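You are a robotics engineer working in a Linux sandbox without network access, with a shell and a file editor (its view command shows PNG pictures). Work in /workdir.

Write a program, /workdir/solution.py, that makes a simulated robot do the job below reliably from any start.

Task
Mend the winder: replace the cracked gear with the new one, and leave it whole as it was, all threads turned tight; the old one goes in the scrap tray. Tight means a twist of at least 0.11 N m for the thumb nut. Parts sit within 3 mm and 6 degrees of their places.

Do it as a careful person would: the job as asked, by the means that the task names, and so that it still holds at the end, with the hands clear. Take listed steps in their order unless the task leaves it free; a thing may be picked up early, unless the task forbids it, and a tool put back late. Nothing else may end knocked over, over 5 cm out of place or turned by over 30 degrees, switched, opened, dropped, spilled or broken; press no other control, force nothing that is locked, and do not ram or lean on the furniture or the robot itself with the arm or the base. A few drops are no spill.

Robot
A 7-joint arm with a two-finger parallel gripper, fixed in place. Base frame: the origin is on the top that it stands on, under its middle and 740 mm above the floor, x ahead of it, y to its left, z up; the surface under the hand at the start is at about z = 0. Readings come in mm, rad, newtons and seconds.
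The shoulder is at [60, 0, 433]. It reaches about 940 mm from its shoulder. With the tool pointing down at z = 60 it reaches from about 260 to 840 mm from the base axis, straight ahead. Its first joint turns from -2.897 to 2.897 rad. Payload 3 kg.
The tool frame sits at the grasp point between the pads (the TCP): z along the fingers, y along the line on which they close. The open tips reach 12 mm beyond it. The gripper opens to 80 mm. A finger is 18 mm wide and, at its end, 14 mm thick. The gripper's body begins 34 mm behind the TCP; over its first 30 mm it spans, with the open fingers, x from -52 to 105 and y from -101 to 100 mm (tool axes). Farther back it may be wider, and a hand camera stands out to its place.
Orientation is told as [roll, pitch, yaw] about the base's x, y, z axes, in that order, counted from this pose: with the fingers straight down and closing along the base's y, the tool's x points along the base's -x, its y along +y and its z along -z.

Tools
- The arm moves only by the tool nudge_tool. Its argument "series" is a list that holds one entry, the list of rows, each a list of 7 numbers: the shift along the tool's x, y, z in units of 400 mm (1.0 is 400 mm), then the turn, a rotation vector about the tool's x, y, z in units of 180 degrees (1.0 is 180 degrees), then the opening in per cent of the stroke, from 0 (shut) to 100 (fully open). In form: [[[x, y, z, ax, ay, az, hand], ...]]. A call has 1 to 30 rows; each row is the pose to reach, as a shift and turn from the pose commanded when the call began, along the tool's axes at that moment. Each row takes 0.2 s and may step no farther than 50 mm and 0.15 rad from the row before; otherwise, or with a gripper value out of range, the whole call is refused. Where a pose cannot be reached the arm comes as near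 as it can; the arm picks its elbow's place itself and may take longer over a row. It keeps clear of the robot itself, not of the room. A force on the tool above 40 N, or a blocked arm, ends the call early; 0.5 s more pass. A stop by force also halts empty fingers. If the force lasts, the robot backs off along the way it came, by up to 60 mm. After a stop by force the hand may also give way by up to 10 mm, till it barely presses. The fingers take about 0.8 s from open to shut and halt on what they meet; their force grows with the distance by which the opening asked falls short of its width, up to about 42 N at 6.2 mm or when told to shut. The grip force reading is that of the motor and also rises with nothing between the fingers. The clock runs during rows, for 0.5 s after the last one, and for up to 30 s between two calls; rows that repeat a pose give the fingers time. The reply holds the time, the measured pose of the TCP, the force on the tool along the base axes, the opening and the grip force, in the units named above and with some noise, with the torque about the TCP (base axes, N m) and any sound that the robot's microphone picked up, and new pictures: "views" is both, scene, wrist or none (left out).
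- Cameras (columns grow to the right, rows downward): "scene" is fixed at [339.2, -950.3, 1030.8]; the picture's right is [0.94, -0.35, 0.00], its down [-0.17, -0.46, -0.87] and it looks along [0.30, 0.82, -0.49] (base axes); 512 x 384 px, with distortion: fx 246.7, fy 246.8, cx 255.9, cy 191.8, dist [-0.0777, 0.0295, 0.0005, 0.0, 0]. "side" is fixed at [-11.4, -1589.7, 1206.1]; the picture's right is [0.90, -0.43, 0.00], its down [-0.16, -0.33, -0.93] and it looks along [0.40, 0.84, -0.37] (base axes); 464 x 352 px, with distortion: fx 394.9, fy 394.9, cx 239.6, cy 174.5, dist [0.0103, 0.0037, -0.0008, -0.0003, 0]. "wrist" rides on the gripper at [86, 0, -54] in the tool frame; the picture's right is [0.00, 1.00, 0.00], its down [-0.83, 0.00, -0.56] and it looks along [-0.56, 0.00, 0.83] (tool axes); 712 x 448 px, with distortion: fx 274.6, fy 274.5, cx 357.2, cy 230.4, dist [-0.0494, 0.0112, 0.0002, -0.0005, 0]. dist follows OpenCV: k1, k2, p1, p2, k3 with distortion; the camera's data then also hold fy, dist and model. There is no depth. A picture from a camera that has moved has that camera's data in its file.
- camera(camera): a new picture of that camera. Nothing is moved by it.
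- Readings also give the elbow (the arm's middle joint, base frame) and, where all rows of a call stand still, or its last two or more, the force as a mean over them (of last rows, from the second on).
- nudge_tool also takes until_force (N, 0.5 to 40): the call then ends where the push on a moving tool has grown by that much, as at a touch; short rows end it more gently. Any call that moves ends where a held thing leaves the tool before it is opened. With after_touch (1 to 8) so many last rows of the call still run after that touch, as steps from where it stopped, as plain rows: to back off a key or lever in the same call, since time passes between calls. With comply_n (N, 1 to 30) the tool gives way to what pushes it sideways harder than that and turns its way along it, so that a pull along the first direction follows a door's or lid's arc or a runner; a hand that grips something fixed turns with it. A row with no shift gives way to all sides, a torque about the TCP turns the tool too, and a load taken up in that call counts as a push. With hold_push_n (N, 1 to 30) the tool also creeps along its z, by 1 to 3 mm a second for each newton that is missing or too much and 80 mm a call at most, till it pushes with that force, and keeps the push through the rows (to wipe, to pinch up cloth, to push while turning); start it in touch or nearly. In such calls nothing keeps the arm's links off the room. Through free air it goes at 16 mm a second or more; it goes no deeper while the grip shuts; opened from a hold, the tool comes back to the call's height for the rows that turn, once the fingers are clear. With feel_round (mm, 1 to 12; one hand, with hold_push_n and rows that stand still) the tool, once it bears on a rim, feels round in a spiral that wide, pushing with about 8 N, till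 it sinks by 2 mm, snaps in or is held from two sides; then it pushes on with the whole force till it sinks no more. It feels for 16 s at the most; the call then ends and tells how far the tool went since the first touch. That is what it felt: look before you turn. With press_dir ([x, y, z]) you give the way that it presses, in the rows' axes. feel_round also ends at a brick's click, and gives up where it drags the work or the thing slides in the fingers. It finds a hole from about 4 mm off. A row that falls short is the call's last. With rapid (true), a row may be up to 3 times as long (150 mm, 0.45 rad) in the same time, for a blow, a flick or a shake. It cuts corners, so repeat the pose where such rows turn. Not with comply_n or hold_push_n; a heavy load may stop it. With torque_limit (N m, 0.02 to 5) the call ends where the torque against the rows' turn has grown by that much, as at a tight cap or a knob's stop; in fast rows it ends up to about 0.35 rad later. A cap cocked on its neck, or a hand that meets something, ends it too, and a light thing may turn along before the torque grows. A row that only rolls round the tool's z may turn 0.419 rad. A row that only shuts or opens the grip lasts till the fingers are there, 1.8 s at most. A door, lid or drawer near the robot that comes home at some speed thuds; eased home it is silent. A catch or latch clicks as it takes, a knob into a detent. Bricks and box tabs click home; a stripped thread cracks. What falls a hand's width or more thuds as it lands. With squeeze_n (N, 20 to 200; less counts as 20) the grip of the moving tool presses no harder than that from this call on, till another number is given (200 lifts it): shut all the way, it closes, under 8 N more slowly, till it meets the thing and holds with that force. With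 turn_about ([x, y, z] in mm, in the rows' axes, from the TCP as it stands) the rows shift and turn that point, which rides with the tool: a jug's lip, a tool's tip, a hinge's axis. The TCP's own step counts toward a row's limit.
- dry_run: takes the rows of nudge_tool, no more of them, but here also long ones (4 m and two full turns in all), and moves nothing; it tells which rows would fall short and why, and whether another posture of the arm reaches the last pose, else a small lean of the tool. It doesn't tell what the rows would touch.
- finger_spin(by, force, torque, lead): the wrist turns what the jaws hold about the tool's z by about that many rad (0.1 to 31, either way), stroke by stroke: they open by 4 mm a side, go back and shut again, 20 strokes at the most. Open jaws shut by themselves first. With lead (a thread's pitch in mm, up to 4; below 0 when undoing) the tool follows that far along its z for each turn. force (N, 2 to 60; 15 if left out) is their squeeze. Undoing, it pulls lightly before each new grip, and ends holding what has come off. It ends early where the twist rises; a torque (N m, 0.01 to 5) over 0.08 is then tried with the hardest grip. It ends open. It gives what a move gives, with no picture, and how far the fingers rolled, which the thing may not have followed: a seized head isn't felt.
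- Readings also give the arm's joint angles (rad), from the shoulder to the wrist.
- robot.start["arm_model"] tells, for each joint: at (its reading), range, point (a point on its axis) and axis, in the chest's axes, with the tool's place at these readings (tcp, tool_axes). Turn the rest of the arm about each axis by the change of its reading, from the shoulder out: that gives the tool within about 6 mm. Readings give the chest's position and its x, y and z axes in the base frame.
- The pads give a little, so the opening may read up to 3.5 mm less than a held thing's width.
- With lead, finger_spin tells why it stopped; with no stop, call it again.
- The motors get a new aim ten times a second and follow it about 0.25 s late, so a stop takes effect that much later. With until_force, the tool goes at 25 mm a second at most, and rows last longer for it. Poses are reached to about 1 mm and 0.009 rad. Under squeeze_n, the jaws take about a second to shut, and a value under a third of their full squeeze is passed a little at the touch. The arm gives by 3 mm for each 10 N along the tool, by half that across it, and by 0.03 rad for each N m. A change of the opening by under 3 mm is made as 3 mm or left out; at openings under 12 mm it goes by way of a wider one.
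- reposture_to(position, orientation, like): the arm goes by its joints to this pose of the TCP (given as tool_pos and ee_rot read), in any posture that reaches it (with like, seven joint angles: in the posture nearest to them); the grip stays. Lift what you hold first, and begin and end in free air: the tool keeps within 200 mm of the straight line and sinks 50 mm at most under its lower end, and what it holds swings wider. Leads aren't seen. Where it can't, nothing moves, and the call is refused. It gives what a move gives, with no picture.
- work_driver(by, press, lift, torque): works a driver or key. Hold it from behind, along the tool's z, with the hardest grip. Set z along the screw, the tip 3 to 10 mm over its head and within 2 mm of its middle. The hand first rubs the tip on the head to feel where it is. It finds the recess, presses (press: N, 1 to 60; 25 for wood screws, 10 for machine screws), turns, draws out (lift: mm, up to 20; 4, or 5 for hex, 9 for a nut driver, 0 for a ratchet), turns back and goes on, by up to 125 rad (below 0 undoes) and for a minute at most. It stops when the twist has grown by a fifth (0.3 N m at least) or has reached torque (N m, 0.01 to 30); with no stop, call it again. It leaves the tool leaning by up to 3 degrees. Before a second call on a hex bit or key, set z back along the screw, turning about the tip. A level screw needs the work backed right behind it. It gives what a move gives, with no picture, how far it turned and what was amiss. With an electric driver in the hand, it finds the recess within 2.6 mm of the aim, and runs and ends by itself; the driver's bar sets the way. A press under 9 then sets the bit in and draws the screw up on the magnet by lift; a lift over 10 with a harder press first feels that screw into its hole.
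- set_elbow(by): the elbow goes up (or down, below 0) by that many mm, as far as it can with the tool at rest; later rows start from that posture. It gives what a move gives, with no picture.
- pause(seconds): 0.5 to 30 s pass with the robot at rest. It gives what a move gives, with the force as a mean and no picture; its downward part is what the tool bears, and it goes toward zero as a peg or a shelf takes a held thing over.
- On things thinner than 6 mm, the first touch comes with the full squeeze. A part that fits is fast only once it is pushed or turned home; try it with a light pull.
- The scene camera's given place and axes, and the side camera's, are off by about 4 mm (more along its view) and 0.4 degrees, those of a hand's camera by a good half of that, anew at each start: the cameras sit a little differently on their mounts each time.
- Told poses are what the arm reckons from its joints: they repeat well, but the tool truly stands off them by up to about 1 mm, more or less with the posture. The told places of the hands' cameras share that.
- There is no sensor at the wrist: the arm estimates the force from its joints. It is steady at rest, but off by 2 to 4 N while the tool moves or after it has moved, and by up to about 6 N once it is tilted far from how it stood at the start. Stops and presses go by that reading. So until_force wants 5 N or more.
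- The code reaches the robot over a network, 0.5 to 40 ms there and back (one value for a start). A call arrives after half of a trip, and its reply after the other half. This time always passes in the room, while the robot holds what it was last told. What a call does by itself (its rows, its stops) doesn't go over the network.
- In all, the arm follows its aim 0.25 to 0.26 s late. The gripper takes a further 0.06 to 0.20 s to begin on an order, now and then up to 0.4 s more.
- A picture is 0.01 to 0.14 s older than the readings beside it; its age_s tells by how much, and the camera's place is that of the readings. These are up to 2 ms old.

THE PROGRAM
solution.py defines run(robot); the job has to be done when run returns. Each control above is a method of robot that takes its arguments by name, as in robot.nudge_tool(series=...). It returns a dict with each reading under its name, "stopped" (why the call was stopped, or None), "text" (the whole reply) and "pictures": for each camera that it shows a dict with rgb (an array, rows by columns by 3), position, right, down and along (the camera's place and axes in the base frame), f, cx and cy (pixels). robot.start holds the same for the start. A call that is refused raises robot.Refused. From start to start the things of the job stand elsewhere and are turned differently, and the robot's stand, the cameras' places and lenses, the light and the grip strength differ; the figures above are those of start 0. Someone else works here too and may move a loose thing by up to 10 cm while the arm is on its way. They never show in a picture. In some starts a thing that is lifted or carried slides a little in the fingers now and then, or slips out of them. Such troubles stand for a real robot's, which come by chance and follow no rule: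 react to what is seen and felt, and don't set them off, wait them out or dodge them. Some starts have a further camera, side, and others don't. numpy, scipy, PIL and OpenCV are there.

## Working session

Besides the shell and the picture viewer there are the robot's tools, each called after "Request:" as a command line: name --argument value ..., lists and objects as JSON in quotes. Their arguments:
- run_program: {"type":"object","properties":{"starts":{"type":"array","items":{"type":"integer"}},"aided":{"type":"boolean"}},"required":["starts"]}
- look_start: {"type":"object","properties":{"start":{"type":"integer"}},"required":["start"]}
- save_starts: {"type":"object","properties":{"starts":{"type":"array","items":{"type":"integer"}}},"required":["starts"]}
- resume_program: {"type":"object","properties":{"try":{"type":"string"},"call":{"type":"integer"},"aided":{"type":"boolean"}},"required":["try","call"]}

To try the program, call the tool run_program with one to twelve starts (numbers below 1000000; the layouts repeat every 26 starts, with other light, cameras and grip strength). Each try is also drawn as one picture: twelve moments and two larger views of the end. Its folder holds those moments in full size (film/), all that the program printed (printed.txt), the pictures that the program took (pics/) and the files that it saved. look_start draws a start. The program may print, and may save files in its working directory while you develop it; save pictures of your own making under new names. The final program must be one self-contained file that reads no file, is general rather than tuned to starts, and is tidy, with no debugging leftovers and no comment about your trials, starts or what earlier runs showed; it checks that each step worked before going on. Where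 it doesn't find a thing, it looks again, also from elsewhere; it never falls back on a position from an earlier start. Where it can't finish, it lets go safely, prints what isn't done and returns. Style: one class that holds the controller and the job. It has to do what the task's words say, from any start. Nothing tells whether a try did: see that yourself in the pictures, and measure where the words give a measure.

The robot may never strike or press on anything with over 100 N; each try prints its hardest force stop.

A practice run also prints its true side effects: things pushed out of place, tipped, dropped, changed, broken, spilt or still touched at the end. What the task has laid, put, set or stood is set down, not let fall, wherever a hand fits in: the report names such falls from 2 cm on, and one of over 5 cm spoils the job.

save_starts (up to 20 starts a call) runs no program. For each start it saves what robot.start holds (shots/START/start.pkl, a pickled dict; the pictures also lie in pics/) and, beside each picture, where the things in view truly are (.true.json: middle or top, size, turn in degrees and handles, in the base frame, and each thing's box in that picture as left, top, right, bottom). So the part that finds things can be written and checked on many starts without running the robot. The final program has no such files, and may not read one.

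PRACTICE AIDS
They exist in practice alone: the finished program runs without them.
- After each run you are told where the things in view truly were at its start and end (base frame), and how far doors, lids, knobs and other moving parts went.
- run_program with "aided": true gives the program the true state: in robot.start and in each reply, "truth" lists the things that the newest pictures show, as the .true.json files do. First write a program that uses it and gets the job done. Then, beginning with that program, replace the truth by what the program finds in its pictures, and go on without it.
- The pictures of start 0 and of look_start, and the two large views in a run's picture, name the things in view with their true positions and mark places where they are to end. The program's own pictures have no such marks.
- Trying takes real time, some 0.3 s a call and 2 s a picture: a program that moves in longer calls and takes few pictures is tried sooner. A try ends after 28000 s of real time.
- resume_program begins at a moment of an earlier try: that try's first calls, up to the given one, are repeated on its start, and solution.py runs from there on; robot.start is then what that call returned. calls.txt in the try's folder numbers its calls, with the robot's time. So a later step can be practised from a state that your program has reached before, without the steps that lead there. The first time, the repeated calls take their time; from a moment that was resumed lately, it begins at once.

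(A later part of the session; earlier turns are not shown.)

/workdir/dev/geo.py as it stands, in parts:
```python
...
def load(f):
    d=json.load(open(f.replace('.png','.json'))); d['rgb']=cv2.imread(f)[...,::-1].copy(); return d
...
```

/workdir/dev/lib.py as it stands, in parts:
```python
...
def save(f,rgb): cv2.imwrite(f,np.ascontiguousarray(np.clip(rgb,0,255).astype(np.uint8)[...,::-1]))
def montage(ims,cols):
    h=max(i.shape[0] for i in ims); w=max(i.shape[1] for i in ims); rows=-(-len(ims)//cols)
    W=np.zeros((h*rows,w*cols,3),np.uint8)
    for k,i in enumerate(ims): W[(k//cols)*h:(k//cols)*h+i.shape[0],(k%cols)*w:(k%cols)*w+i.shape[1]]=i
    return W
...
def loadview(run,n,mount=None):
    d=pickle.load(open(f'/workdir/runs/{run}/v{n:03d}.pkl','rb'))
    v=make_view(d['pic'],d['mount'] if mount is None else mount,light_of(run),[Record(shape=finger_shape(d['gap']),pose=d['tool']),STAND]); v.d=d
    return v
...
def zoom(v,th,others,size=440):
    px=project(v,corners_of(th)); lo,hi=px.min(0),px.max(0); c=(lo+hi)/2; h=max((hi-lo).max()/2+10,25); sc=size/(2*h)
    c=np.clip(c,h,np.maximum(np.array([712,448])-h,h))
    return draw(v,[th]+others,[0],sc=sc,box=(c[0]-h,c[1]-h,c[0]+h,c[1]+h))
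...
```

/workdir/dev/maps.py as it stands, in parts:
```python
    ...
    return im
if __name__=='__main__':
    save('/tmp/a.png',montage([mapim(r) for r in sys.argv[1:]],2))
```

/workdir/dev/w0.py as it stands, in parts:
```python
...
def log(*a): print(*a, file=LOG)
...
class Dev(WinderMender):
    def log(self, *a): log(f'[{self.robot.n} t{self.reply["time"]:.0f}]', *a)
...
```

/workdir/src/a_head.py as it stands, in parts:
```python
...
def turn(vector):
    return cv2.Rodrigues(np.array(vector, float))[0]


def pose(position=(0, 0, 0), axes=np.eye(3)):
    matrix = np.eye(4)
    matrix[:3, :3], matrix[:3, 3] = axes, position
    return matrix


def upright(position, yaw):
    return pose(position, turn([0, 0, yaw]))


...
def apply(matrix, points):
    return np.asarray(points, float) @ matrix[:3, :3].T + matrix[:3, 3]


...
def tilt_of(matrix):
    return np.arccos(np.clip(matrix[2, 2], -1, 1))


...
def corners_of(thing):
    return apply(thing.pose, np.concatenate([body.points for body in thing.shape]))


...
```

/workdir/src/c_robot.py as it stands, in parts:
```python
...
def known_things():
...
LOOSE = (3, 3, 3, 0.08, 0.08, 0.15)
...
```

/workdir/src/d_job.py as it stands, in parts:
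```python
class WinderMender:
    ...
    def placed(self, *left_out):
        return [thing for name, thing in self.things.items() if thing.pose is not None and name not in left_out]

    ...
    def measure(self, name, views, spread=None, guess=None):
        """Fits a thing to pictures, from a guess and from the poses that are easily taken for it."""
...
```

```bash
cd /workdir; for d in $(ls -d runs/0* | tail -2); do echo "## $d"; grep -v "travel\|torque_limit" $d/log.txt | tail -32 | cut -c1-130; cat $d/printed.txt; done
```

```text
## runs/050_start218
   <403> t686.1 n5 [514.7, -259.9, 85.3] yaw 16.7 gap 25.5 F [1.7, 1.3, -0.3] T -0.16 grip 31.6 
   <404> t687.8 n6 [514.7, -259.9, 85.3] yaw 6.9 gap 25.5 F [0.9, 1.1, 0.9] T -0.06 grip 30.7 
   <405> t689.0 n2 [514.7, -259.9, 85.2] yaw 6.9 gap 36.5 F [1.2, 1.6, 0.9] T -0.13 grip 0.0 
   <406> t690.1 n3 [515.0, -260.4, 85.5] yaw 45.0 gap 36.5 F [0.1, 0.8, -0.4] T 0.02 grip 0.1 
   <407> t690.8 n1 [514.6, -259.4, 85.5] yaw 45.0 gap 36.5 F [1.0, 0.2, -0.2] T 0.03 grip 0.2 
[407 t691]   measure nut v407 0.90 (514.3,-259.8,67.7 y-104.5 t0.5) moved [0.26 0.1  0.21] 
[414 t705]   measure nut v414 0.91 (514.3,-259.7,67.1 y69.7 t0.5) moved [ 0.02  0.13 -0.07] 
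   <415> t707.4 n4 [515.1, -259.6, 85.9] yaw 47.5 gap 25.5 F [0.3, 2.5, 1.6] T -0.16 grip 30.9 
   <416> t709.2 n6 [515.2, -259.5, 85.8] yaw 38.5 gap 25.8 F [2.0, 1.3, 2.5] T 0.4 grip 30.9 
   <417> t710.5 n2 [514.9, -259.7, 85.5] yaw 37.5 gap 36.9 F [1.5, 1.3, 1.4] T -0.07 grip 0.1 
   <418> t711.2 n1 [514.1, -260.2, 85.5] yaw 44.9 gap 36.9 F [2.6, -0.7, 1.5] T 0.05 grip 0.1 
   <419> t712.0 n1 [514.9, -260.0, 85.3] yaw 44.8 gap 36.9 F [1.3, -0.6, 1.6] T -0.05 grip 0.1 
[419 t712]   measure nut v419 0.89 (514.3,-259.8,66.8 y65.3 t0.5) moved [-0.06 -0.14 -0.24] 
[424 t718]   measure nut v424 0.89 (514.3,-259.8,66.9 y64.8 t0.5) moved [-0.01 -0.02  0.06] 
   <425> t719.7 n4 [515.3, -259.7, 85.3] yaw 42.7 gap 25.5 F [2.6, 0.5, 1.6] T -0.14 grip 31.2 
   <426> t721.4 n6 [515.6, -259.5, 85.3] yaw 33.6 gap 26.6 F [0.9, 0.0, -0.4] T 0.3 grip 30.2 
   <427> t722.5 n2 [515.6, -259.5, 85.3] yaw 32.6 gap 36.5 F [1.2, 0.6, 0.3] T -0.07 grip 0.1 
   <428> t723.3 n1 [515.7, -259.3, 85.4] yaw 45.2 gap 36.5 F [-0.5, 0.0, 0.3] T 0.1 grip 0.1 
   <429> t724.0 n1 [515.8, -259.3, 85.3] yaw 44.9 gap 36.5 F [-0.5, 0.0, 0.2] T 0.11 grip 0.1 
[429 t724]   measure nut v429 0.90 (514.3,-259.6,67.0 y65.0 t0.5) moved [0.01 0.2  0.19] 
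[430 t726] === step 9 done
   cpu 5.6 mount [-1.51 -0.25 -2.16]
[435 t733]   measure cracked gear v435 0.91 (37.9,-339.8,4.3 y-66.8 t0.0) moved [0.26 0.71 0.6 ] 
[435 t733] === step 10 done
   cpu 0.7 mount [-1.51 -0.25 -2.16]
[442 t746]   measure new gear v439 0.91 (514.6,-259.2,21.5 y-89.7 t0.1) moved [-0.24  0.19  0.31] 
[442 t746]   measure bobbin v439 0.96 (433.2,-259.8,20.9 y-0.0 t0.1) moved [-0.39 -0.31  0.05] 
[442 t746]   measure crank v439 0.84 (514.4,-258.9,56.6 y-0.4 t4.0) moved [-0.32  1.23 -0.99] 
[442 t746]   measure nut v439 0.80 (514.6,-259.9,66.4 y65.1 t0.8) moved [ 0.37 -0.23 -0.58] 
[442 t746] === step 11 done
   cpu 1.6 mount [-1.51 -0.25 -2.16]
[444 t750] LEFT []
revived /workdir/runs/048_start218/state8.pkl
The nut holds a twist of 0.44 N m.
LEFT []
## runs/051_start250
   <417> t732.7 n5 [565.1, -260.1, 84.8] yaw 14.1 gap 25.5 F [-2.2, 0.5, 0.4] T 0.03 grip 27.0 
   <418> t734.4 n6 [565.1, -260.1, 84.8] yaw 4.4 gap 25.5 F [-2.7, 1.1, -0.9] T 0.07 grip 27.0 
   <419> t735.5 n2 [565.1, -260.1, 84.8] yaw 4.4 gap 36.6 F [-2.9, 0.7, -0.9] T 0.06 grip 0.0 
   <420> t736.7 n3 [565.1, -260.1, 85.0] yaw 44.8 gap 36.6 F [-1.0, 1.2, 0.9] T -0.18 grip 0.1 
   <421> t737.4 n1 [565.0, -260.2, 85.0] yaw 44.5 gap 36.6 F [-1.1, 1.4, 0.9] T -0.2 grip 0.2 
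[421 t737]   measure nut v421 0.91 (566.1,-260.4,67.3 y-108.0 t0.4) moved [-0.05  0.17 -0.13] 
[426 t746]   measure nut v426 0.93 (566.0,-260.8,67.1 y-172.1 t0.4) moved [-0.14 -0.4   0.02] 
   <427> t748.1 n4 [564.6, -260.4, 84.9] yaw 30.4 gap 25.5 F [0.0, 0.5, 0.5] T 0.13 grip 27.2 
   <428> t749.9 n6 [564.5, -260.3, 84.9] yaw 20.6 gap 25.5 F [0.0, -0.4, 0.9] T 0.2 grip 27.1 
   <429> t751.0 n2 [564.5, -260.3, 84.8] yaw 20.6 gap 36.6 F [0.0, -0.1, 0.4] T 0.23 grip 0.0 
   <430> t751.9 n2 [565.1, -260.0, 85.1] yaw 44.9 gap 36.6 F [-0.7, 0.8, 0.3] T -0.02 grip 0.0 
   <431> t752.7 n1 [564.8, -260.4, 85.0] yaw 44.7 gap 36.6 F [-0.5, 0.7, -0.3] T 0.02 grip 0.1 
[431 t753]   measure nut v431 0.91 (566.1,-260.8,67.0 y178.3 t0.5) moved [ 0.06  0.05 -0.08] 
[436 t760]   measure nut v436 0.92 (565.9,-260.7,67.0 y155.8 t0.5) moved [-0.16  0.12  0.07] 
   <437> t762.0 n4 [564.9, -260.3, 84.8] yaw 43.3 gap 25.5 F [-0.3, -1.5, -0.7] T 0.15 grip 27.5 
   <438> t763.7 n6 [564.7, -260.4, 85.0] yaw 34.5 gap 26.6 F [-1.3, -0.3, 0.3] T 0.51 grip 30.4 
   <439> t764.8 n2 [564.7, -260.4, 85.0] yaw 33.5 gap 36.6 F [-0.6, 0.2, -0.2] T -0.04 grip 0.1 
   <440> t765.6 n1 [565.0, -260.2, 85.1] yaw 44.8 gap 36.6 F [-1.5, -0.5, 1.0] T -0.06 grip 0.1 
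   <441> t766.3 n1 [565.0, -260.2, 85.0] yaw 44.7 gap 36.6 F [-1.3, -0.4, 1.3] T -0.09 grip 0.0 
[441 t766]   measure nut v441 0.92 (566.0,-260.6,67.0 y156.2 t0.5) moved [0.1  0.01 0.01] 
[442 t768] === step 9 done
   cpu 45.9 mount [0.26 0.82 0.37]
[447 t775]   measure cracked gear v447 0.93 (91.4,-338.9,4.2 y-67.1 t0.1) moved [0.95 0.6  0.67] 
[447 t775] === step 10 done
   cpu 0.5 mount [0.26 0.82 0.37]
[455 t789]   measure new gear v451 0.90 (566.2,-260.5,21.2 y90.9 t0.2) moved [0.27 0.17 0.06] 
[455 t789]   measure bobbin v451 0.94 (484.8,-260.1,21.0 y-0.6 t0.2) moved [-0.48  0.56 -0.41] 
[455 t789]   measure crank v451 0.85 (565.9,-260.1,56.7 y0.8 t3.7) moved [-0.31  0.62 -1.54] 
[455 t789]   measure nut v451 0.82 (566.1,-261.3,66.9 y155.7 t1.4) moved [ 0.13 -0.63 -0.05] 
[455 t789] === step 11 done
   cpu 1.4 mount [0.26 0.82 0.37]
[457 t792] LEFT []
revived /workdir/runs/048_start250/state8.pkl
Trouble: the nut lies differently.
Trouble: the nut lies differently.
The nut holds a twist of 0.36 N m.
LEFT []
```

```bash
cd /workdir; grep -v "torque_limit" runs/051_start250/log.txt | head -60 | cut -c1-170
```

```text
[267 t435]   grasp nut [574.73  -0.74  17.63  -0.    -0.    -0.05] hold (0.0,0.0,18.0 y-22.5 t0.0)
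[270 t440]   travel [574.72  -0.74  62.68  -0.    -0.    -0.05] q [-0.74  0.77  0.    2.03  0.    0.34  0.04]
[271 t441]   measure nut v271 0.00 (483.7,-388.4,-0.4 y-22.6 t0.0) moved [0. 0. 0.] 
[274 t445]   travel [603.37  -0.91 224.    -0.     0.23   0.  ] q [-0.87  0.55 -0.04  1.81  0.03  1.01 -0.02]
[277 t448]   travel [603.37  -0.57 224.    -0.     0.23   0.  ] q [-0.64  0.55  0.08  1.8  -0.04  1.02  0.02]
[280 t451]   travel [594.74  -0.74 224.     0.     0.24   0.  ] q [-0.77  0.54  0.03  1.83 -0.02  1.02  0.01]
[283 t463]   travel [649.94  -0.95  83.35  -0.     0.18   0.  ] q [-0.91  0.93 -0.05  1.56  0.05  0.84 -0.02]
[286 t466]   travel [649.94  -0.73  83.35   0.     0.18   0.  ] q [-0.73  0.93  0.01  1.56 -0.01  0.84  0.  ]
[289 t469]   travel [646.04  -0.84  83.35   0.     0.19   0.  ] q [-0.82  0.92 -0.03  1.58  0.03  0.84 -0.02]
[290 t470]   examine nut v290 True best 0.74 [ 483.67 -388.37   -0.37] 130 (474.0,-475.7,16.6 y137.4 t114.3)  cpu 19.3
[290 t470] TROUBLE the nut lies differently
[291 t470]   grasp nut [625.78  -0.85  21.25   0.31  -0.3   -0.91] hold (6.4,2.6,2.4 y-157.5 t120.3)
[295 t488]   travel [607.89  -0.88  78.23   0.32  -0.29  -0.88] q [-1.17  0.81  0.32  2.    0.86  0.15 -0.06]
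[296 t489]   measure nut v296 0.47 (474.6,-473.0,16.7 y143.1 t114.3) moved [0.66 2.7  0.09] 
[299 t494]   travel [658.52  -1.01 224.     0.     0.17   0.  ] q [-0.93  0.67 -0.1   1.6   0.07  1.04 -0.04]
[302 t497]   travel [658.52  -0.7  224.     0.     0.17   0.  ] q [-0.7   0.67 -0.    1.61  0.    1.03  0.  ]
[305 t500]   travel [650.64  -0.85 224.    -0.     0.18   0.  ] q [-0.8   0.66 -0.07  1.62  0.04  1.05 -0.03]
[308 t514]   travel [650.5   -0.95  83.1    0.     0.18   0.  ] q [-0.9   0.93 -0.06  1.56  0.07  0.83 -0.04]
[311 t517]   travel [650.5   -0.73  83.1    0.     0.18   0.  ] q [-0.72  0.93 -0.01  1.57  0.02  0.83 -0.01]
[314 t520]   travel [646.6   -0.84  83.1   -0.     0.19   0.  ] q [-0.8   0.92 -0.04  1.58  0.05  0.83 -0.03]
[315 t521]   examine nut v315 True best 0.72 [ 473.97 -475.74   16.63] 130 (479.1,-467.3,0.0 y26.6 t0.0)  cpu 19.3
[316 t521]   grasp nut [627.7   -0.84  18.    -0.     0.    -0.66] hold (-0.0,0.0,18.0 y-112.5 t0.0)
[319 t535]   travel [627.7   -0.84  63.05  -0.     0.    -0.66] q [-0.69  0.87 -0.14  1.81  0.25  0.47  0.5 ]
[320 t535]   measure nut v320 0.84 (477.9,-467.5,-0.1 y25.7 t0.0) moved [-1.26 -0.29 -0.14] 
[322 t539]   measure nut v322 0.87 (477.3,-467.7,0.6 y25.7 t0.1) moved [-0.61 -0.1   0.78] 
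[324 t542]   measure nut v324 0.84 (478.1,-468.2,0.5 y26.8 t2.1) moved [ 0.82 -0.54 -0.14] 
[328 t549]   travel [569.16  -0.48 100.44  -0.03  -0.01   1.26] q [-0.74  0.68  0.23  2.08 -0.45  0.41 -0.93]
[329 t550]   measure nut v329 0.86 (566.4,-262.4,82.1 y156.5 t2.9) moved [ 0.49 -1.69 -0.76] 
   [331] nudge_tool {'until_force': 6} STOP tool_pos: [565.1, -260.1, 90.8] | force: [0.7, 0.0, 0.5] | stopped in row 6: the force on the tool changed by as much as was a
[337 t563]   travel [568.37  -0.48 120.45  -0.     0.     1.26] q [-0.75  0.63  0.25  2.1  -0.34  0.44 -1.02]
[338 t564]   measure nut v338 0.84 (566.1,-260.4,72.5 y67.6 t1.4) moved [1.47 0.39 0.03] 
[340 t567]   measure nut v340 0.91 (566.3,-260.0,72.5 y67.2 t1.4) moved [0.25 0.43 0.03] 
[353 t598]   measure nut v353 0.92 (566.4,-260.3,71.3 y8.7 t0.1) moved [ 0.04 -0.29 -0.02] 
[360 t613]   measure nut v360 0.89 (566.3,-260.4,70.8 y-158.2 t0.1) moved [-0.07 -0.13 -0.06] 
[369 t632]   measure nut v369 0.88 (566.3,-260.6,70.4 y-53.9 t0.2) moved [-0.02 -0.17  0.32] 
[380 t656]   measure nut v380 0.88 (566.1,-260.6,69.4 y24.4 t0.2) moved [-0.13  0.05 -0.28] 
[389 t677]   measure nut v389 0.92 (566.1,-260.7,68.8 y138.0 t0.3) moved [-0.07 -0.1   0.17] 
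[398 t695]   measure nut v398 0.89 (566.1,-260.5,68.1 y-67.5 t0.3) moved [ 0.07  0.16 -0.19] 
   <399> t697.1 n4 [564.9, -260.2, 86.3] yaw 44.8 gap 25.5 F [-1.0, -0.7, 1.5] T 0.23 grip 25.9 
   <400> t698.9 n6 [564.9, -260.2, 86.3] yaw 35.2 gap 25.5 F [0.0, -0.6, 0.8] T 0.0 grip 26.2 
   <401> t700.0 n2 [564.9, -260.2, 86.2] yaw 35.2 gap 36.6 F [0.3, -0.8, 0.5] T -0.01 grip 0.1 
   <402> t700.7 n1 [564.8, -259.4, 86.4] yaw 44.9 gap 36.6 F [-1.1, -0.7, 0.3] T 0.06 grip 0.0 
   <403> t701.5 n1 [564.7, -259.5, 86.4] yaw 44.8 gap 36.6 F [-0.8, -1.1, 0.0] T 0.06 grip 0.1 
[403 t702]   measure nut v403 0.90 (566.2,-260.7,68.1 y-78.0 t0.3) moved [ 0.11 -0.16  0.09] 
[416 t730]   measure nut v416 0.91 (566.2,-260.6,67.4 y-98.5 t0.4) moved [-0.05  0.08  0.32] 
   <417> t732.7 n5 [565.1, -260.1, 84.8] yaw 14.1 gap 25.5 F [-2.2, 0.5, 0.4] T 0.03 grip 27.0 
   <418> t734.4 n6 [565.1, -260.1, 84.8] yaw 4.4 gap 25.5 F [-2.7, 1.1, -0.9] T 0.07 grip 27.0 
   <419> t735.5 n2 [565.1, -260.1, 84.8] yaw 4.4 gap 36.6 F [-2.9, 0.7, -0.9] T 0.06 grip 0.0 
   <420> t736.7 n3 [565.1, -260.1, 85.0] yaw 44.8 gap 36.6 F [-1.0, 1.2, 0.9] T -0.18 grip 0.1 
   <421> t737.4 n1 [565.0, -260.2, 85.0] yaw 44.5 gap 36.6 F [-1.1, 1.4, 0.9] T -0.2 grip 0.2 
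[421 t737]   measure nut v421 0.91 (566.1,-260.4,67.3 y-108.0 t0.4) moved [-0.05  0.17 -0.13] 
[426 t746]   measure nut v426 0.93 (566.0,-260.8,67.1 y-172.1 t0.4) moved [-0.14 -0.4   0.02] 
   <427> t748.1 n4 [564.6, -260.4, 84.9] yaw 30.4 gap 25.5 F [0.0, 0.5, 0.5] T 0.13 grip 27.2 
   <428> t749.9 n6 [564.5, -260.3, 84.9] yaw 20.6 gap 25.5 F [0.0, -0.4, 0.9] T 0.2 grip 27.1 
   <429> t751.0 n2 [564.5, -260.3, 84.8] yaw 20.6 gap 36.6 F [0.0, -0.1, 0.4] T 0.23 grip 0.0 
   <430> t751.9 n2 [565.1, -260.0, 85.1] yaw 44.9 gap 36.6 F [-0.7, 0.8, 0.3] T -0.02 grip 0.0 
   <431> t752.7 n1 [564.8, -260.4, 85.0] yaw 44.7 gap 36.6 F [-0.5, 0.7, -0.3] T 0.02 grip 0.1 
[431 t753]   measure nut v431 0.91 (566.1,-260.8,67.0 y178.3 t0.5) moved [ 0.06  0.05 -0.08] 
[436 t760]   measure nut v436 0.92 (565.9,-260.7,67.0 y155.8 t0.5) moved [-0.16  0.12  0.07] 
   <437> t762.0 n4 [564.9, -260.3, 84.8] yaw 43.3 gap 25.5 F [-0.3, -1.5, -0.7] T 0.15 grip 27.5 
```

```bash
cd /workdir; cat dev/lib.py; ls runs/051_start250/*.pkl | head -20; cat src/b_vis.py
```

```text
import os,sys,pickle,time,json
src=''.join(open('/workdir/src/'+f).read() for f in sorted(os.listdir('/workdir/src')) if f.endswith('.py') and f[0] in 'abcd')
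exec(compile(src,'solution','exec'))
np.set_printoptions(precision=2,suppress=True,linewidth=170)
def draw(view,things,idx=None,sc=2,box=None):
    im=cv2.resize(np.clip(view.rgb,0,255).astype(np.uint8),None,fx=sc,fy=sc,interpolation=cv2.INTER_CUBIC)
    for i in (range(len(things)) if idx is None else idx):
        b=outline(view,things,i)
        if not len(b.points): continue
        px=project(view,apply(things[i].pose,b.points)); off,pl=find_edges(view,px,b,2)
        for q,o,w in zip(px,off,pl):
            col=(0,255,0) if (abs(o)<0.6 and w>.5) else (0,255,255) if (abs(o)<1.2 and w>.5) else (255,0,255)
            cv2.circle(im,tuple(np.round(((q+.5)*sc-.5)*16).astype(int)),12,col,-1,cv2.LINE_AA,4)
    if box: im=im[int(box[1]*sc):int(box[3]*sc),int(box[0]*sc):int(box[2]*sc)]
    return im
def save(f,rgb): cv2.imwrite(f,np.ascontiguousarray(np.clip(rgb,0,255).astype(np.uint8)[...,::-1]))
def montage(ims,cols):
    h=max(i.shape[0] for i in ims); w=max(i.shape[1] for i in ims); rows=-(-len(ims)//cols)
    W=np.zeros((h*rows,w*cols,3),np.uint8)
    for k,i in enumerate(ims): W[(k//cols)*h:(k//cols)*h+i.shape[0],(k%cols)*w:(k%cols)*w+i.shape[1]]=i
    return W
def light_of(run):
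    import glob
    f=sorted(glob.glob('/workdir/runs/*_'+run.split('_')[1]+'/pics/000_wrist.png'))[0]
    return table_colour(np.ascontiguousarray(cv2.imread(f)[...,::-1]))
def loadview(run,n,mount=None):
    d=pickle.load(open(f'/workdir/runs/{run}/v{n:03d}.pkl','rb'))
    v=make_view(d['pic'],d['mount'] if mount is None else mount,light_of(run),[Record(shape=finger_shape(d['gap']),pose=d['tool']),STAND]); v.d=d
    return v
TH=known_things()
def scene(v,name):
    P=v.d['poses']; th=Record(shape=TH[name].shape,pose=P[name])
    return th,[Record(shape=TH[n].shape,pose=p) for n,p in P.items() if p is not None and n!=name]
def zoom(v,th,others,size=440):
    px=project(v,corners_of(th)); lo,hi=px.min(0),px.max(0); c=(lo+hi)/2; h=max((hi-lo).max()/2+10,25); sc=size/(2*h)
    c=np.clip(c,h,np.maximum(np.array([712,448])-h,h))
    return draw(v,[th]+others,[0],sc=sc,box=(c[0]-h,c[1]-h,c[0]+h,c[1]+h))
def overlay(run,n,name,spread=RESTING,size=440,guess=None):
    v=loadview(run,n); th,o=scene(v,name)
    if guess is not None: th.pose=guess
    r=fit([v],th.shape,th.pose,o,spread); th.pose=r.pose
    im=zoom(v,th,o,size).copy(); cv2.putText(im,f'{n} {r.match:.2f}',(5,20),0,.7,(255,255,255),2)
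    return im
runs/051_start250/state10.pkl
runs/051_start250/state11.pkl
runs/051_start250/state9.pkl
runs/051_start250/v271.pkl
runs/051_start250/v275.pkl
runs/051_start250/v278.pkl
runs/051_start250/v281.pkl
runs/051_start250/v284.pkl
runs/051_start250/v287.pkl
runs/051_start250/v290.pkl
runs/051_start250/v296.pkl
runs/051_start250/v300.pkl
runs/051_start250/v303.pkl
runs/051_start250/v306.pkl
runs/051_start250/v309.pkl
runs/051_start250/v312.pkl
runs/051_start250/v315.pkl
runs/051_start250/v320.pkl
runs/051_start250/v322.pkl
runs/051_start250/v324.pkl
# Pictures

def tint(rgb):
    """Colour in a form that shade and exposure change little."""
    logs = np.log(np.asarray(rgb, np.float32) + 10)
    return logs - 0.7 * logs.mean(-1, keepdims=True)


TINTS = tint(list(COLOURS.values()))


def table_colour(rgb, usual=None):
    """The colour of the table top in a picture: that of its bluest bright parts, or of those that are as usual."""
    pixels = cv2.blur(rgb, (3, 3))[::4, ::4].reshape(-1, 3)
    red, green, blue = np.log(pixels + 10.0).T
    blueness = np.where((np.abs(green - (red + blue) / 2) < 0.08) & (green > 4.2) & (blue - red < 0.7), blue - red, -1)
    if usual is None:
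        return np.median(pixels[blueness > np.percentile(blueness, 98) - 0.15], 0)
    table = np.abs(blueness - np.log((usual[2] + 10) / (usual[0] + 10)) - 0.04) < 0.17
    return np.median(pixels[table], 0) if table.mean() > 0.03 else usual


def make_view(picture, mount, light, hand):
    """A picture with its camera, and with exposure and colour cast set by the table top.

    mount: the camera's offset from its told pose; light: the table's usual colour; hand: what hides part of the view.
    """
    u, _, vt = np.linalg.svd(np.column_stack([picture[k] for k in ('right', 'down', 'along')]))
    told = pose(picture['position'], u @ vt)
    rgb = picture['rgb'] * (COLOURS['table'] / table_colour(picture['rgb'], light))
    burnt = np.clip((picture['rgb'].min(2, keepdims=True) - 215.0) / 30, 0, 1)
    rgb += burnt * (np.maximum(rgb.max(2, keepdims=True), COLOURS['white']) - rgb)
    rgb = cv2.GaussianBlur(rgb.astype(np.float32), (0, 0), 0.6)
    return Record(told=told, camera=told @ mount, rgb=rgb, tint=tint(rgb), hand=hand,
                  focal=np.array([picture['f'], picture.get('fy', picture['f'])]),
                  centre=np.array([picture['cx'], picture['cy']]),
                  dist=np.array(picture.get('dist', np.zeros(5)), float))


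def distort(view, flat):
    k1, k2, p1, p2, k3 = view.dist
    x, y = flat[..., 0], flat[..., 1]
    r2 = x * x + y * y
    gain = 1 + r2 * (k1 + r2 * (k2 + r2 * k3))
    return np.stack([x * gain + 2 * p1 * x * y + p2 * (r2 + 2 * x * x),
                     y * gain + 2 * p2 * x * y + p1 * (r2 + 2 * y * y)], -1)


def project(view, points):
    """Pixels of base-frame points; those far outside the lens's field land outside the picture."""
    local = (points - view.camera[:3, 3]) @ view.camera[:3, :3]
    flat = local[..., :2] / np.maximum(local[..., 2:], 1e-3)
    flat = np.where((np.abs(flat[..., :1]) < 1.7) & (np.abs(flat[..., 1:]) < 1.7), flat, 1.7)
    return distort(view, flat) * view.focal + view.centre


def rays(view, pixels):
    seen = (pixels - view.centre) / view.focal
    flat = seen.copy()
    for _ in range(6):
        flat += seen - distort(view, flat)
    ways = np.column_stack([flat, np.ones(len(flat))]) @ view.camera[:3, :3].T
    return ways / np.linalg.norm(ways, axis=1, keepdims=True)


def in_picture(view, pixels, margin=0):
    return ((pixels >= margin) & (pixels <= np.array(view.rgb.shape[1::-1]) - 1 - margin)).all(-1)


def sample(image, pixels, outside=None):
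    pixels = pixels.astype(np.float32)
    border = cv2.BORDER_REPLICATE if outside is None else cv2.BORDER_CONSTANT
    return cv2.remap(image, pixels[..., 0], pixels[..., 1], cv2.INTER_LINEAR, None, border, outside or 0)


def trace(origin, ways, things):
    """What rays from one point meet first: its stuff, the index of its thing (or -1) and its distance."""
    stuff, owner = np.full(len(ways), STUFF['table']), np.full(len(ways), -1)
    depth = np.full(len(ways), np.inf)
    for index, thing in enumerate(things):
        eye = apply(np.linalg.inv(thing.pose), origin)
        local = ways @ thing.pose[:3, :3]
        for body in thing.shape:
            offset = body.middle - eye
            near = np.nonzero((local @ offset) ** 2 > offset @ offset - body.radius ** 2)[0]
            if not len(near):
                continue
            slope = local[near] @ body.planes[:, :3].T + 1e-12
            crossing = -(body.planes[:, :3] @ eye + body.planes[:, 3]) / slope
            enter = np.where(slope < 0, crossing, 0).max(1)
            first = (enter > 0) & (enter < np.where(slope > 0, crossing, np.inf).min(1)) & (enter < depth[near])
            near = near[first]
            stuff[near], owner[near], depth[near] = STUFF[body.stuff], index, enter[first]
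    return stuff, owner, depth


def cast(view, pixels, things):
    return trace(view.camera[:3, 3], rays(view, pixels), things + view.hand)


def hidden(view, things):
    """A mask of the picture's pixels that show these things or the hand."""
    height, width = view.rgb.shape[:2]
    pixels = np.mgrid[2:width:4, 2:height:4].T.astype(float)
    met = (cast(view, pixels.reshape(-1, 2), things)[1] >= 0).reshape(pixels.shape[:2]).astype(np.uint8)
    mask = cv2.resize(cv2.dilate(met, np.ones((3, 3))), (width, height), interpolation=cv2.INTER_NEAREST) > 0
    mask[int(view.centre[1] + 0.5 * view.focal[1]):] = True
    return mask


def mismatch(tints, stuff):
    """How far colours are from a stuff's, squared, in units of what light and gloss do to it."""
    miss = tints - TINTS[stuff]
    shade = miss.mean(-1)
    colourful = np.linalg.norm(TINTS[stuff] - TINTS[stuff].mean())
    return ((miss - shade[..., None]) ** 2).sum(-1) / (0.05 + 0.2 * colourful) ** 2 + (shade / 0.11) ** 2


def likeness(view, stuff):
    """For each pixel, how well (0 to 1) it agrees with a stuff's colour rather than with a rival's."""
    rivals = [STUFF['tray'], STUFF['white']] if stuff == STUFF['table'] else [STUFF['table']]
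    agreement = np.array([np.exp(-mismatch(view.tint, kind) / 2) for kind in [stuff] + rivals])
    return (agreement[0] / (agreement.sum(0) + 0.08)).astype(np.float32)


def from_above(thing, count, reach):
    """The spots that a square grid of upright rays meets, with their stuff and whether they are the thing's."""
    grid = np.mgrid[-count:count + 1, -count:count + 1].reshape(2, -1).T * reach / count
    ways = np.column_stack([grid, np.full(len(grid), -1e4)])
    ways /= np.linalg.norm(ways, axis=1, keepdims=True)
    stuff, owner, depth = trace(np.array([0, 0, 1e4]), ways, [thing])
    return ways * np.where(owner < 0, -1e4 / ways[:, 2], depth)[:, None] + [0, 0, 1e4], stuff, owner == 0


def top_view(shape):
    """Marks for a standing shape: spots spread over it as seen from above, and over the table round it, by stuff."""
    thing = Record(shape=shape, pose=np.eye(4))
    extent = np.linalg.norm(corners_of(thing)[:, :2], axis=1).max()
    points, stuff, own = from_above(thing, 40, extent * 40 / 24)
    away = cv2.distanceTransform((~own).reshape(81, 81).astype(np.uint8), cv2.DIST_L2, 3).ravel() * extent / 24
    wanted = own | (np.abs(away - 6 - 0.09 * extent) < 2 + 0.02 * extent)
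    marks = {}
    for kind in set(stuff):
        spots = points[wanted & (stuff == kind)]
        if len(spots) > 0.06 * own.sum() or kind == STUFF['table']:
            marks[kind] = spots[np.random.default_rng(0).permutation(len(spots))[:40]]
    return marks


def sweep(view, marks, middle, radius, yaws):
    """The standing poses near middle in which the picture has the colours that a thing's marks ask for."""
    extent = np.linalg.norm(np.concatenate(list(marks.values()))[:, :2], axis=1).max()
    cell = max(min(extent / 14, 6), radius / 110)
    pad, half = int(extent / cell) + 2, int(radius / cell)
    grid = np.mgrid[-half - pad:half + pad + 1, -half - pad:half + pad + 1].transpose(1, 2, 0) * cell + middle[:2]
    mask, layers, pixels = hidden(view, []), {}, {}
    for stuff, spots in marks.items():
        image = np.where(mask, np.float32(0.3), likeness(view, stuff))
        for level in set(np.round(spots[:, 2] / 6)):
            if level not in pixels:
                pixels[level] = project(view, np.dstack([grid, np.full(grid.shape[:2], 6 * level)]))
            layers[stuff, level] = sample(image, pixels[level], 0.3)
    size = 2 * half + 1
    scores = np.ones((len(yaws), size, size), np.float32)
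    for score, yaw in zip(scores, yaws):
        for stuff, spots in marks.items():
            cells = np.round(spots @ turn([0, 0, yaw]).T / [cell, cell, 6]).astype(int)
            score *= (sum(layers[stuff, level][pad + i:pad + i + size, pad + j:pad + j + size]
                          for i, j, level in cells) / len(cells)) ** (1 / len(marks))
    peaks = []
    for _ in range(3):
        k, i, j = np.unravel_index(scores.argmax(), scores.shape)
        peaks.append(Record(score=scores[k, i, j], pose=upright([*grid[pad + i, pad + j], 0], yaws[k])))
        scores[:, np.linalg.norm(grid - grid[pad + i, pad + j], axis=2)[pad:-pad, pad:-pad] < 0.75 * extent] = 0
    return [peak for peak in peaks if peak.score > 0.42]


def aspects(shape):
    """A shape as seen from many ways: for each, spots spread evenly over what shows, and the area per spot."""
    corners = corners_of(Record(shape=shape, pose=np.eye(4)))
    middle = (corners.min(0) + corners.max(0)) / 2
    extent = np.linalg.norm(corners - middle, axis=1).max()
    sides = []
    for k in range(150):
        axes = turn([0, np.arccos(1 - (k + 0.5) / 75), 0]) @ turn([0, 0, 2.4 * k])
        points, stuff, own = from_above(Record(shape=shape, pose=pose(-axes @ middle, axes)), 17, extent)
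        chosen = np.nonzero(own)[0][np.linspace(0, own.sum() - 1, 90).astype(int)]
        sides.append((axes[2], points[chosen] @ axes, stuff[chosen], own.mean()))
    ways, spots, stuff, areas = map(np.array, zip(*sides))
    return Record(middle=middle, extent=extent, ways=ways, spots=spots, stuff=stuff, areas=areas)


def evidence(view, others, table):
    """For each stuff and every second pixel, how much better it explains the colour than the known things do."""
    height, width = view.rgb.shape[:2]
    pixels, eye = np.mgrid[0:width:2, 0:height:2].T.astype(float), view.camera[:3, 3]
    ways = rays(view, pixels.reshape(-1, 2))
    known, _, depth = (part.reshape(pixels.shape[:2]) for part in trace(eye, ways, others))
    counted = read_map(table, eye + ways * eye[2] / np.maximum(-ways[:, 2:], 0.01)).reshape(known.shape)
    misfit = np.array([np.minimum(mismatch(view.tint[::2, ::2], stuff) / 7, 1) for stuff in STUFF.values()])
    gains = np.minimum(np.take_along_axis(misfit, known[None], 0), 0.7) - misfit
    gains = np.where(counted, gains, np.minimum(gains, 0)) * ~hidden(view, [])[::2, ::2]
    return np.pad(gains, ((0, 0), (1, 1), (1, 1))), np.pad(depth, 1)


def rummage(views, shape, others, table, middle, radius):
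    """Poses of any tilt near middle in which a shape explains most of what the known things leave unexplained."""
    looks, heights, random = aspects(shape), height_map(others), np.random.default_rng(0)
    clues = [evidence(view, others, table) for view in views]

    def score(centres, axes, strictness):
        total = 0
        for view, (gains, depth) in zip(views, clues):
            toward = ((view.camera[:3, 3] - centres)[:, None] @ axes)[:, 0]
            nearness = np.exp(50 * (toward @ looks.ways.T / np.linalg.norm(toward, axis=1, keepdims=True) - 1))
            side = nearness.argmax(1)
            points = looks.spots[side] @ axes.transpose(0, 2, 1) + centres[:, None]
            distance = np.linalg.norm(points - view.camera[:3, 3], axis=2)
            cells = np.clip(project(view, points) / 2 + 1.5, 0, np.array(depth.shape[::-1]) - 1).astype(int)
            gain = gains[looks.stuff[side], cells[..., 1], cells[..., 0]]
            gain *= distance < depth[cells[..., 1], cells[..., 0]] + 2
            gain[points[..., 2] < read_map(heights, points) - 2] = -0.7
            gain[gain < 0] *= strictness
            total += gain.mean(1) * (nearness @ looks.areas) / nearness.sum(1)
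        return total

    low, high = [*(middle[:2] - radius), 5], [*(middle[:2] + radius), 65 + looks.extent / 2]
    centres, axes = random.uniform(low, high, (20000, 3)), Rotation.random(20000, random).as_matrix()
    best = np.argsort(-score(centres, axes, 0.2))[:80]
    centres, axes = centres[best], axes[best]
    for scale in np.geomspace(1, 0.08, 40):
        steps = random.normal(0, scale, (80, 16, 6)) * random.integers(0, 2, (80, 16, 2)).repeat(3, 2)
        steps[:, 0] = 0
        centres = np.clip(centres[:, None] + steps[..., :3] * (4 + looks.extent / 6), low, high).reshape(-1, 3)
        axes = Rotation.from_rotvec(0.7 * steps[..., 3:].reshape(-1, 3)).as_matrix() @ axes.repeat(16, 0)
        scores = score(centres, axes, 1.2 - scale).reshape(80, 16)
        best = scores.argmax(1) + 16 * np.arange(80)
        centres, axes = centres[best], axes[best]
    found = []
    for k in np.argsort(-scores.max(1)):
        if all(np.linalg.norm(centres[k] - centres[j]) > 8 or axes[k, :, 2] @ axes[j, :, 2] < 0.96 for j in found):
            found.append(k)
    return [pose(centres[k], axes[k]) @ pose(-looks.middle) for k in found[:10]]


def outline(view, things, index, spacing=3.0):
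    """Points on the visible borders between one thing's stuffs and what lies beside them."""
    thing = things[index]
    eye = np.append(apply(np.linalg.inv(thing.pose), view.camera[:3, 3]), 1)
    ends, middles, stuff = [], [], []
    for body in thing.shape:
        front = body.sides @ eye > 0
        rim = body.ends[front[:, 0] != front[:, 1]]
        ends.append(body.points[rim])
        middles += [body.middle] * len(rim)
        stuff += [STUFF[body.stuff]] * len(rim)
    ends = np.concatenate(ends)
    spans = np.linalg.norm(ends[:, 1] - ends[:, 0], axis=1) * view.focal[0]
    spans /= np.linalg.norm(ends.mean(1) - eye[:3], axis=1) * spacing
    counts = np.ceil(spans).astype(int)
    edge = np.repeat(np.arange(len(ends)), counts)
    share = (np.arange(len(edge)) - (np.cumsum(counts) - counts)[edge] + 0.5) / counts[edge]
    way = ends[edge, 1] - ends[edge, 0]
    points = ends[edge, 0] + way * share[:, None]
    pixels = project(view, apply(thing.pose, points))
    tangent = (project(view, apply(thing.pose, points + 0.01 * way)) - pixels) * 100 / counts[edge, None]
    length = np.linalg.norm(tangent, axis=1) + 1e-9
    normals = tangent[:, ::-1] * [1, -1] / length[:, None]
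    inward = project(view, apply(thing.pose, 0.95 * points + 0.05 * np.array(middles)[edge])) - pixels
    normals *= -np.sign((inward * normals).sum(1))[:, None]
    keep = np.nonzero(in_picture(view, pixels, 4) & (length > 0.4))[0]
    beside = np.concatenate([pixels[keep] + k * normals[keep] for k in (-1.0, 1.5)])
    (inner, outer), (owner, neighbour), _ = (x.reshape(2, -1) for x in cast(view, beside, things))
    seen = (owner == index) & (inner == np.array(stuff)[edge][keep]) & (outer != inner) & (neighbour < len(things))
    keep = keep[seen]
    return Record(points=points[keep], normals=normals[keep], weights=np.minimum(length[keep] / spacing, 1),
                  inner=inner[seen], outer=outer[seen])


def find_edges(view, pixels, border, reach):
    """How far along each normal an edge lies, and how plain it is (0 to 1).

    The expected change of colour counts most; in glare or shade any other change has to do.
    """
    steps = np.arange(-reach - 3, reach + 3.1, 0.5)
    track = pixels[:, None] + steps[None, :, None] * border.normals[:, None]
    tints, colours = sample(view.tint, track), sample(view.rgb, track)
    expected = TINTS[border.outer] - TINTS[border.inner]
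    size = np.linalg.norm(expected, axis=1, keepdims=True)
    change = tints[:, 8:-4] - tints[:, 4:-8]
    along, strength = (change * (expected / size)[:, None]).sum(2), np.linalg.norm(change, axis=2)
    across = np.sqrt(np.maximum(strength ** 2 - along ** 2, 0))
    score = np.maximum((along - 0.5 * across) / size, 0.3 * strength / (strength + 0.08))
    best = np.argmax(score * (1 - 0.3 * (steps[6:-6] / reach) ** 2), 1)
    rows = np.arange(len(best))
    window = colours[rows[:, None], best[:, None] + np.arange(1, 12)]
    contrast = window[:, 8] - window[:, 2]
    slope = np.maximum((np.diff(window, axis=1) * contrast[:, None]).sum(2), 0) ** 2
    slope *= np.hanning(14)[2:-2] ** 0.5
    shift = slope @ np.arange(-2.25, 2.3, 0.5) / (slope.sum(1) + 1e-9)
    return steps[best + 6] + shift, np.clip((score[rows, best] - 0.09) / 0.12, 0, 1)


def fit(views, shape, guess, others, spread, reaches=(8, 4, 2, 2), mount=None):
    """Moves a shape (and the camera's mount, if given) till its outline lies on the pictures' edges.

    spread is the freedom round the guessed pose: three shifts and three turns, in base axes.
    Returns the pose, the length and the share of the outline that was found there, and the mount.
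    """
    thing = Record(shape=shape, pose=guess)
    spreads = np.concatenate([spread, [1e-6] * 6 if mount is None else [2.5] * 3 + [0.006] * 3])
    total = np.zeros(12)
    for reach in reaches:
        terms = []
        for view in views:
            border = outline(view, [thing] + others, 0)
            if len(border.points):
                pixels = project(view, apply(thing.pose, border.points))
                offset, plain = find_edges(view, pixels, border, reach)
                terms.append((view, border, pixels + offset[:, None] * border.normals, plain))
        for tolerance in np.array([1.0, 0.7, 0.5, 0.5]) * (reach + 1):
            normal, pull = np.diag(spreads ** -2.0), -total / spreads ** 2
            found, sought = 0, 8
            for view, border, edges, plain in terms:
                points = apply(thing.pose, border.points)
                pixels = project(view, points)
                slopes = np.column_stack([((project(view, points + 0.1 * axis) - pixels) * border.normals).sum(1) * 10
                                          for axis in np.eye(3)])
                miss = ((edges - pixels) * border.normals).sum(1)
                eye, axes = view.camera[:3, 3], view.camera[:3, :3]
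                rows = np.hstack([slopes, np.cross(points - thing.pose[:3, 3], slopes),
                                  -slopes @ axes, -np.cross(points - eye, slopes) @ axes])
                weights = border.weights * plain * np.maximum(1 - (miss / tolerance) ** 2, 0) ** 2
                normal += rows.T @ (rows * weights[:, None])
                pull += rows.T @ (miss * weights)
                found += (border.weights * plain)[np.abs(miss) < 1].sum()
                sought += border.weights.sum()
            step = np.linalg.solve(normal, pull)
            total += step
            thing.pose = pose(thing.pose[:3, 3] + step[:3], turn(step[3:6]) @ thing.pose[:3, :3])
            if mount is not None:
                mount = mount @ pose(step[6:9], turn(step[9:]))
                for view in views:
                    view.camera = view.told @ mount
    return Record(pose=thing.pose, found=found, match=found / sought, mount=mount)


def best_of(results):
    return max(results, key=lambda result: result.match, default=Record(match=0, pose=None))
```

```bash
cd /workdir; cat > /tmp/t.py <<'E'
import sys; sys.path.insert(0,'/workdir/dev')
from lib import *
run='051_start250'
class M(WinderMender):
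    def __init__(s,v):
        s.things=known_things(); s.held=None; s.seats={}
        for n,p in v.d['poses'].items(): s.things[n].pose=p
ims=[]
for ns in ((284,287,290),(309,312,315)):
    views=[loadview(run,n) for n in ns]; m=M(views[0]); nut=m.things['nut']
    centred=pose([0,0,-9],turn([0,0,np.pi/8])); middle=apply(nut.pose,[0,0,9]); print('middle',middle, np.degrees(tilt_of(nut.pose)))
    rests = [(0, 0), (np.pi, 0), *product((0.93, np.pi / 2), np.arange(12) * np.pi / 6)]
    rs=[m.measure('nut', views, LOOSE, upright(middle, yaw) @ pose(axes=turn([tilt, 0, 0])) @ centred) for tilt,yaw in rests]
    order=sorted(range(len(rs)),key=lambda k:-rs[k].match*rs[k].found)
    for k in order[:4]+[0]:
        r=rs[k]; print(np.array(rests[k]),round(r.match,2),round(r.found),apply(r.pose,[0,0,9]),round(np.degrees(tilt_of(r.pose))),corners_of(Record(shape=nut.shape,pose=r.pose))[:,2].min().round(1))
    r=m.measure('nut',views,LOOSE,upright((477.7,-467.6,0),np.radians(25.7))); print('true',r.match,r.found,r.pose[:3,3])
    for p in (rs[order[0]].pose,r.pose):
        ims+=[zoom(v,Record(shape=nut.shape,pose=p),m.placed('nut'),240) for v in views]
save('/workdir/dev/a.png',montage(ims,6))
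E
python /tmp/t.py
```

```text
middle [ 476.68 -467.23   13.35] 118.4417260909348
[1.57 2.62] 0.65 163 [ 477.2  -468.2    12.92] 114 -2.0
[3.14 0.  ] 0.66 154 [ 478.22 -466.84   11.55] 173 1.2
[0 0] 0.65 142 [ 478.75 -467.15    9.16] 9 -1.1
[1.57 1.57] 0.58 140 [ 477.64 -466.93   10.75] 112 -4.1
[0 0] 0.65 142 [ 478.75 -467.15    9.16] 9 -1.1
true 0.6867147616338645 149.4123974266205 [ 479.2  -466.97    0.27]
middle [ 478.93 -465.97   13.1 ] 59.06356778961421
[0 0] 0.72 157 [ 478.3  -466.88    9.19] 6 -0.7
[3.14 0.  ] 0.67 159 [ 478.1  -466.83   11.43] 173 1.1
[0.93 3.67] 0.61 139 [ 478.8  -468.01   10.5 ] 79 -3.2
[1.57 3.67] 0.62 136 [ 478.69 -467.94   10.81] 82 -2.8
[0 0] 0.72 157 [ 478.3  -466.88    9.19] 6 -0.7
true 0.7388817409863915 161.39193546181076 [ 479.09 -467.25    0.21]
```

View /workdir/dev/a.png

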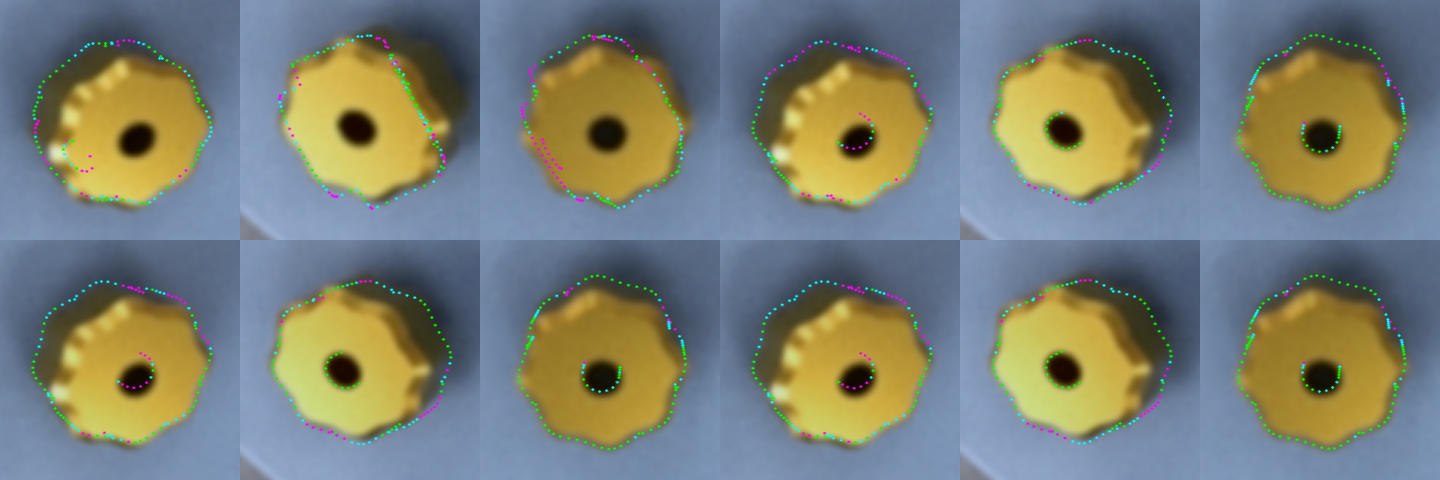

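```bash
cd /workdir; cat > dev/nuts.py <<'E'
import sys,glob,re; sys.path.insert(0,'/workdir/dev')
from lib import *
from multiprocessing import Pool
class M(WinderMender):
    def __init__(s,v):
        s.things=known_things(); s.held=None; s.seats={}
        for n,p in v.d['poses'].items():
            if n in s.things: s.things[n].pose=p
cases=[]
for d in sorted(glob.glob('/workdir/runs/0*')):
    if not os.path.exists(d+'/log.txt'): continue
    L=open(d+'/log.txt').read()
    ns=sorted(int(f[-7:-4]) for f in glob.glob(d+'/v???.pkl'))
    for m in re.finditer(r'examine nut v(\d+) True.*',L):
        n=int(m.group(1))
        if n in ns:
            k=ns.index(n); tri=ns[k-2:k+1]
            try: z=pickle.load(open(f'{d}/v{n:03d}.pkl','rb'))['tool'][2,3]
            except Exception: continue
            if z<175 : cases.append((os.path.basename(d),tri,m.group(0)))
def work(c):
    run,ns,line=c
    views=[loadview(run,n) for n in ns]; m=M(views[0]); nut=m.things['nut']
    centred=pose([0,0,-9],turn([0,0,np.pi/8])); middle=apply(nut.pose,[0,0,9])
    rests = [(0, 0), (np.pi, 0), *product((0.93, np.pi / 2), np.arange(12) * np.pi / 6)]
    rs=[m.measure('nut', views, LOOSE, upright(middle, yaw) @ pose(axes=turn([tilt, 0, 0])) @ centred) for tilt,yaw in rests]
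    return dict(run=run,ns=ns,line=line,rs=[(r.pose,r.match,r.found) for r in rs])
if __name__=='__main__':
    cv2.setNumThreads(1)
    print(len(cases),os.cpu_count())
    with Pool(4) as p: out=p.map(work,cases)
    pickle.dump(out,open('/workdir/dev/nuts.pkl','wb'))
    for o in out: print(o['run'],o['ns'],re.sub(r'\[.*?\] \d+ ','',o['line'][22:],1)[:120])
E
OMP_NUM_THREADS=1 OPENBLAS_NUM_THREADS=1 python dev/nuts.py
```

```text
25 2
038_start59 [296, 299, 302] best 0.89 (579.9,-378.8,17.8 y-27.4 t179.4) true [580.0, -378.0, 9.0] y-28.0 t180 cpu 8.6
039_start61 [308, 311, 314] best 0.88 (531.4,160.9,32.8 y40.6 t1.5) true [531.0, 160.0, 41.0] y86.0 t1 cpu 9.0
039_start61 [343, 346, 349] best 0.86 (532.3,161.6,32.8 y40.5 t0.6) true [532.0, 161.0, 41.0] y86.0 t1 cpu 9.2
039_start61 [380, 383, 386] best 0.88 (594.4,129.9,0.0 y26.7 t0.0) true [594.0, 130.0, 9.0] y162.0 t0 cpu 7.7
039_start61 [415, 418, 421] best 0.80 (550.0,153.9,0.0 y24.3 t0.0) true [550.0, 154.0, 9.0] y160.0 t0 cpu 9.7
040_start59 [295, 298, 301] best 0.87 (588.9,-337.1,0.0 y20.0 t0.0) true [588.0, -337.0, 9.0] y21.0 t0 cpu 9.3
040_start59 [329, 332, 335] best 0.89 (588.6,-337.5,0.0 y20.8 t0.0) true [588.0, -337.0, 9.0] y21.0 t0 cpu 10.0
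040_start59 [384, 387, 390] best 0.87 (536.7,-398.2,12.3 y46.7 t86.3) true [543.0, -404.0, 13.0] y-135.0 t90 cpu 10.0
040_start59 [429, 432, 435] best 0.86 (398.4,-390.5,0.0 y22.4 t0.0) true [398.0, -390.0, 9.0] y68.0 t0 cpu 9.4
040_start59 [462, 465, 468] best 0.89 (584.6,-358.5,0.0 y32.7 t0.0) true [584.0, -358.0, 9.0] y168.0 t0 cpu 9.6
040_start59 [487, 490, 493] best 0.89 (550.2,-406.6,0.0 y33.3 t0.0) true [550.0, -406.0, 9.0] y168.0 t0 cpu 9.7
040_start59 [548, 552, 555] best 0.64 (114.5,-108.8,59.7 y-20.9 t49.8)  cpu 8.0
041_start59 [296, 299, 302] best 0.89 (579.9,-378.7,18.0 y-27.7 t179.7) true [580.0, -378.0, 9.0] y-28.0 t180 cpu 9.9
041_start59 [334, 337, 340] best 0.84 (395.4,-388.8,17.8 y-6.9 t176.5)  cpu 9.3
041_start59 [376, 379, 382] best 0.85 (400.4,-400.4,13.6 y-163.3 t95.7) true [397.0, -391.0, 13.0] y-157.0 t90 cpu 9.5
041_start59 [413, 416, 419] best 0.93 (402.0,-395.4,12.8 y-140.5 t90.9) true [396.0, -388.0, 13.0] y-139.0 t90 cpu 9.6
042_start59 [296, 299, 302] best 0.90 (579.7,-378.5,18.0 y-27.7 t179.5) true [580.0, -378.0, 9.0] y-28.0 t180 cpu 9.5
042_start59 [334, 337, 340] best 0.84 (395.0,-387.6,18.0 y-6.8 t176.4)  cpu 9.3
042_start59 [372, 375, 378] best 0.90 (387.1,-391.9,12.4 y118.3 t87.4) true [394.0, -387.0, 13.0] y117.0 t90 cpu 9.4
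042_start59 [411, 414, 417] best 0.85 (392.7,-402.4,0.0 y35.3 t0.0) true [392.0, -402.0, 9.0] y171.0 t0 cpu 9.4
043_start135 [343, 346, 349] best 0.85 (604.1,-207.9,33.3 y4.2 t2.1)  cpu 11.2
043_start136 [312, 315, 318] best 0.89 (493.8,-331.3,0.0 y28.6 t0.0)  cpu 10.9
048_start250 [284, 287, 290] best 0.77 (479.8,-467.5,0.0 y22.8 t0.0)  cpu 16.7
051_start250 [284, 287, 290] best 0.74 (474.0,-475.7,16.6 y137.4 t114.3)  cpu 19.3
051_start250 [309, 312, 315] best 0.72 (479.1,-467.3,0.0 y26.6 t0.0)  cpu 19.3/workdir/dev/nuts.py:33: DeprecationWarning: 'count' is passed as positional argument
  for o in out: print(o['run'],o['ns'],re.sub(r'\[.*?\] \d+ ','',o['line'][22:],1)[:120])
```

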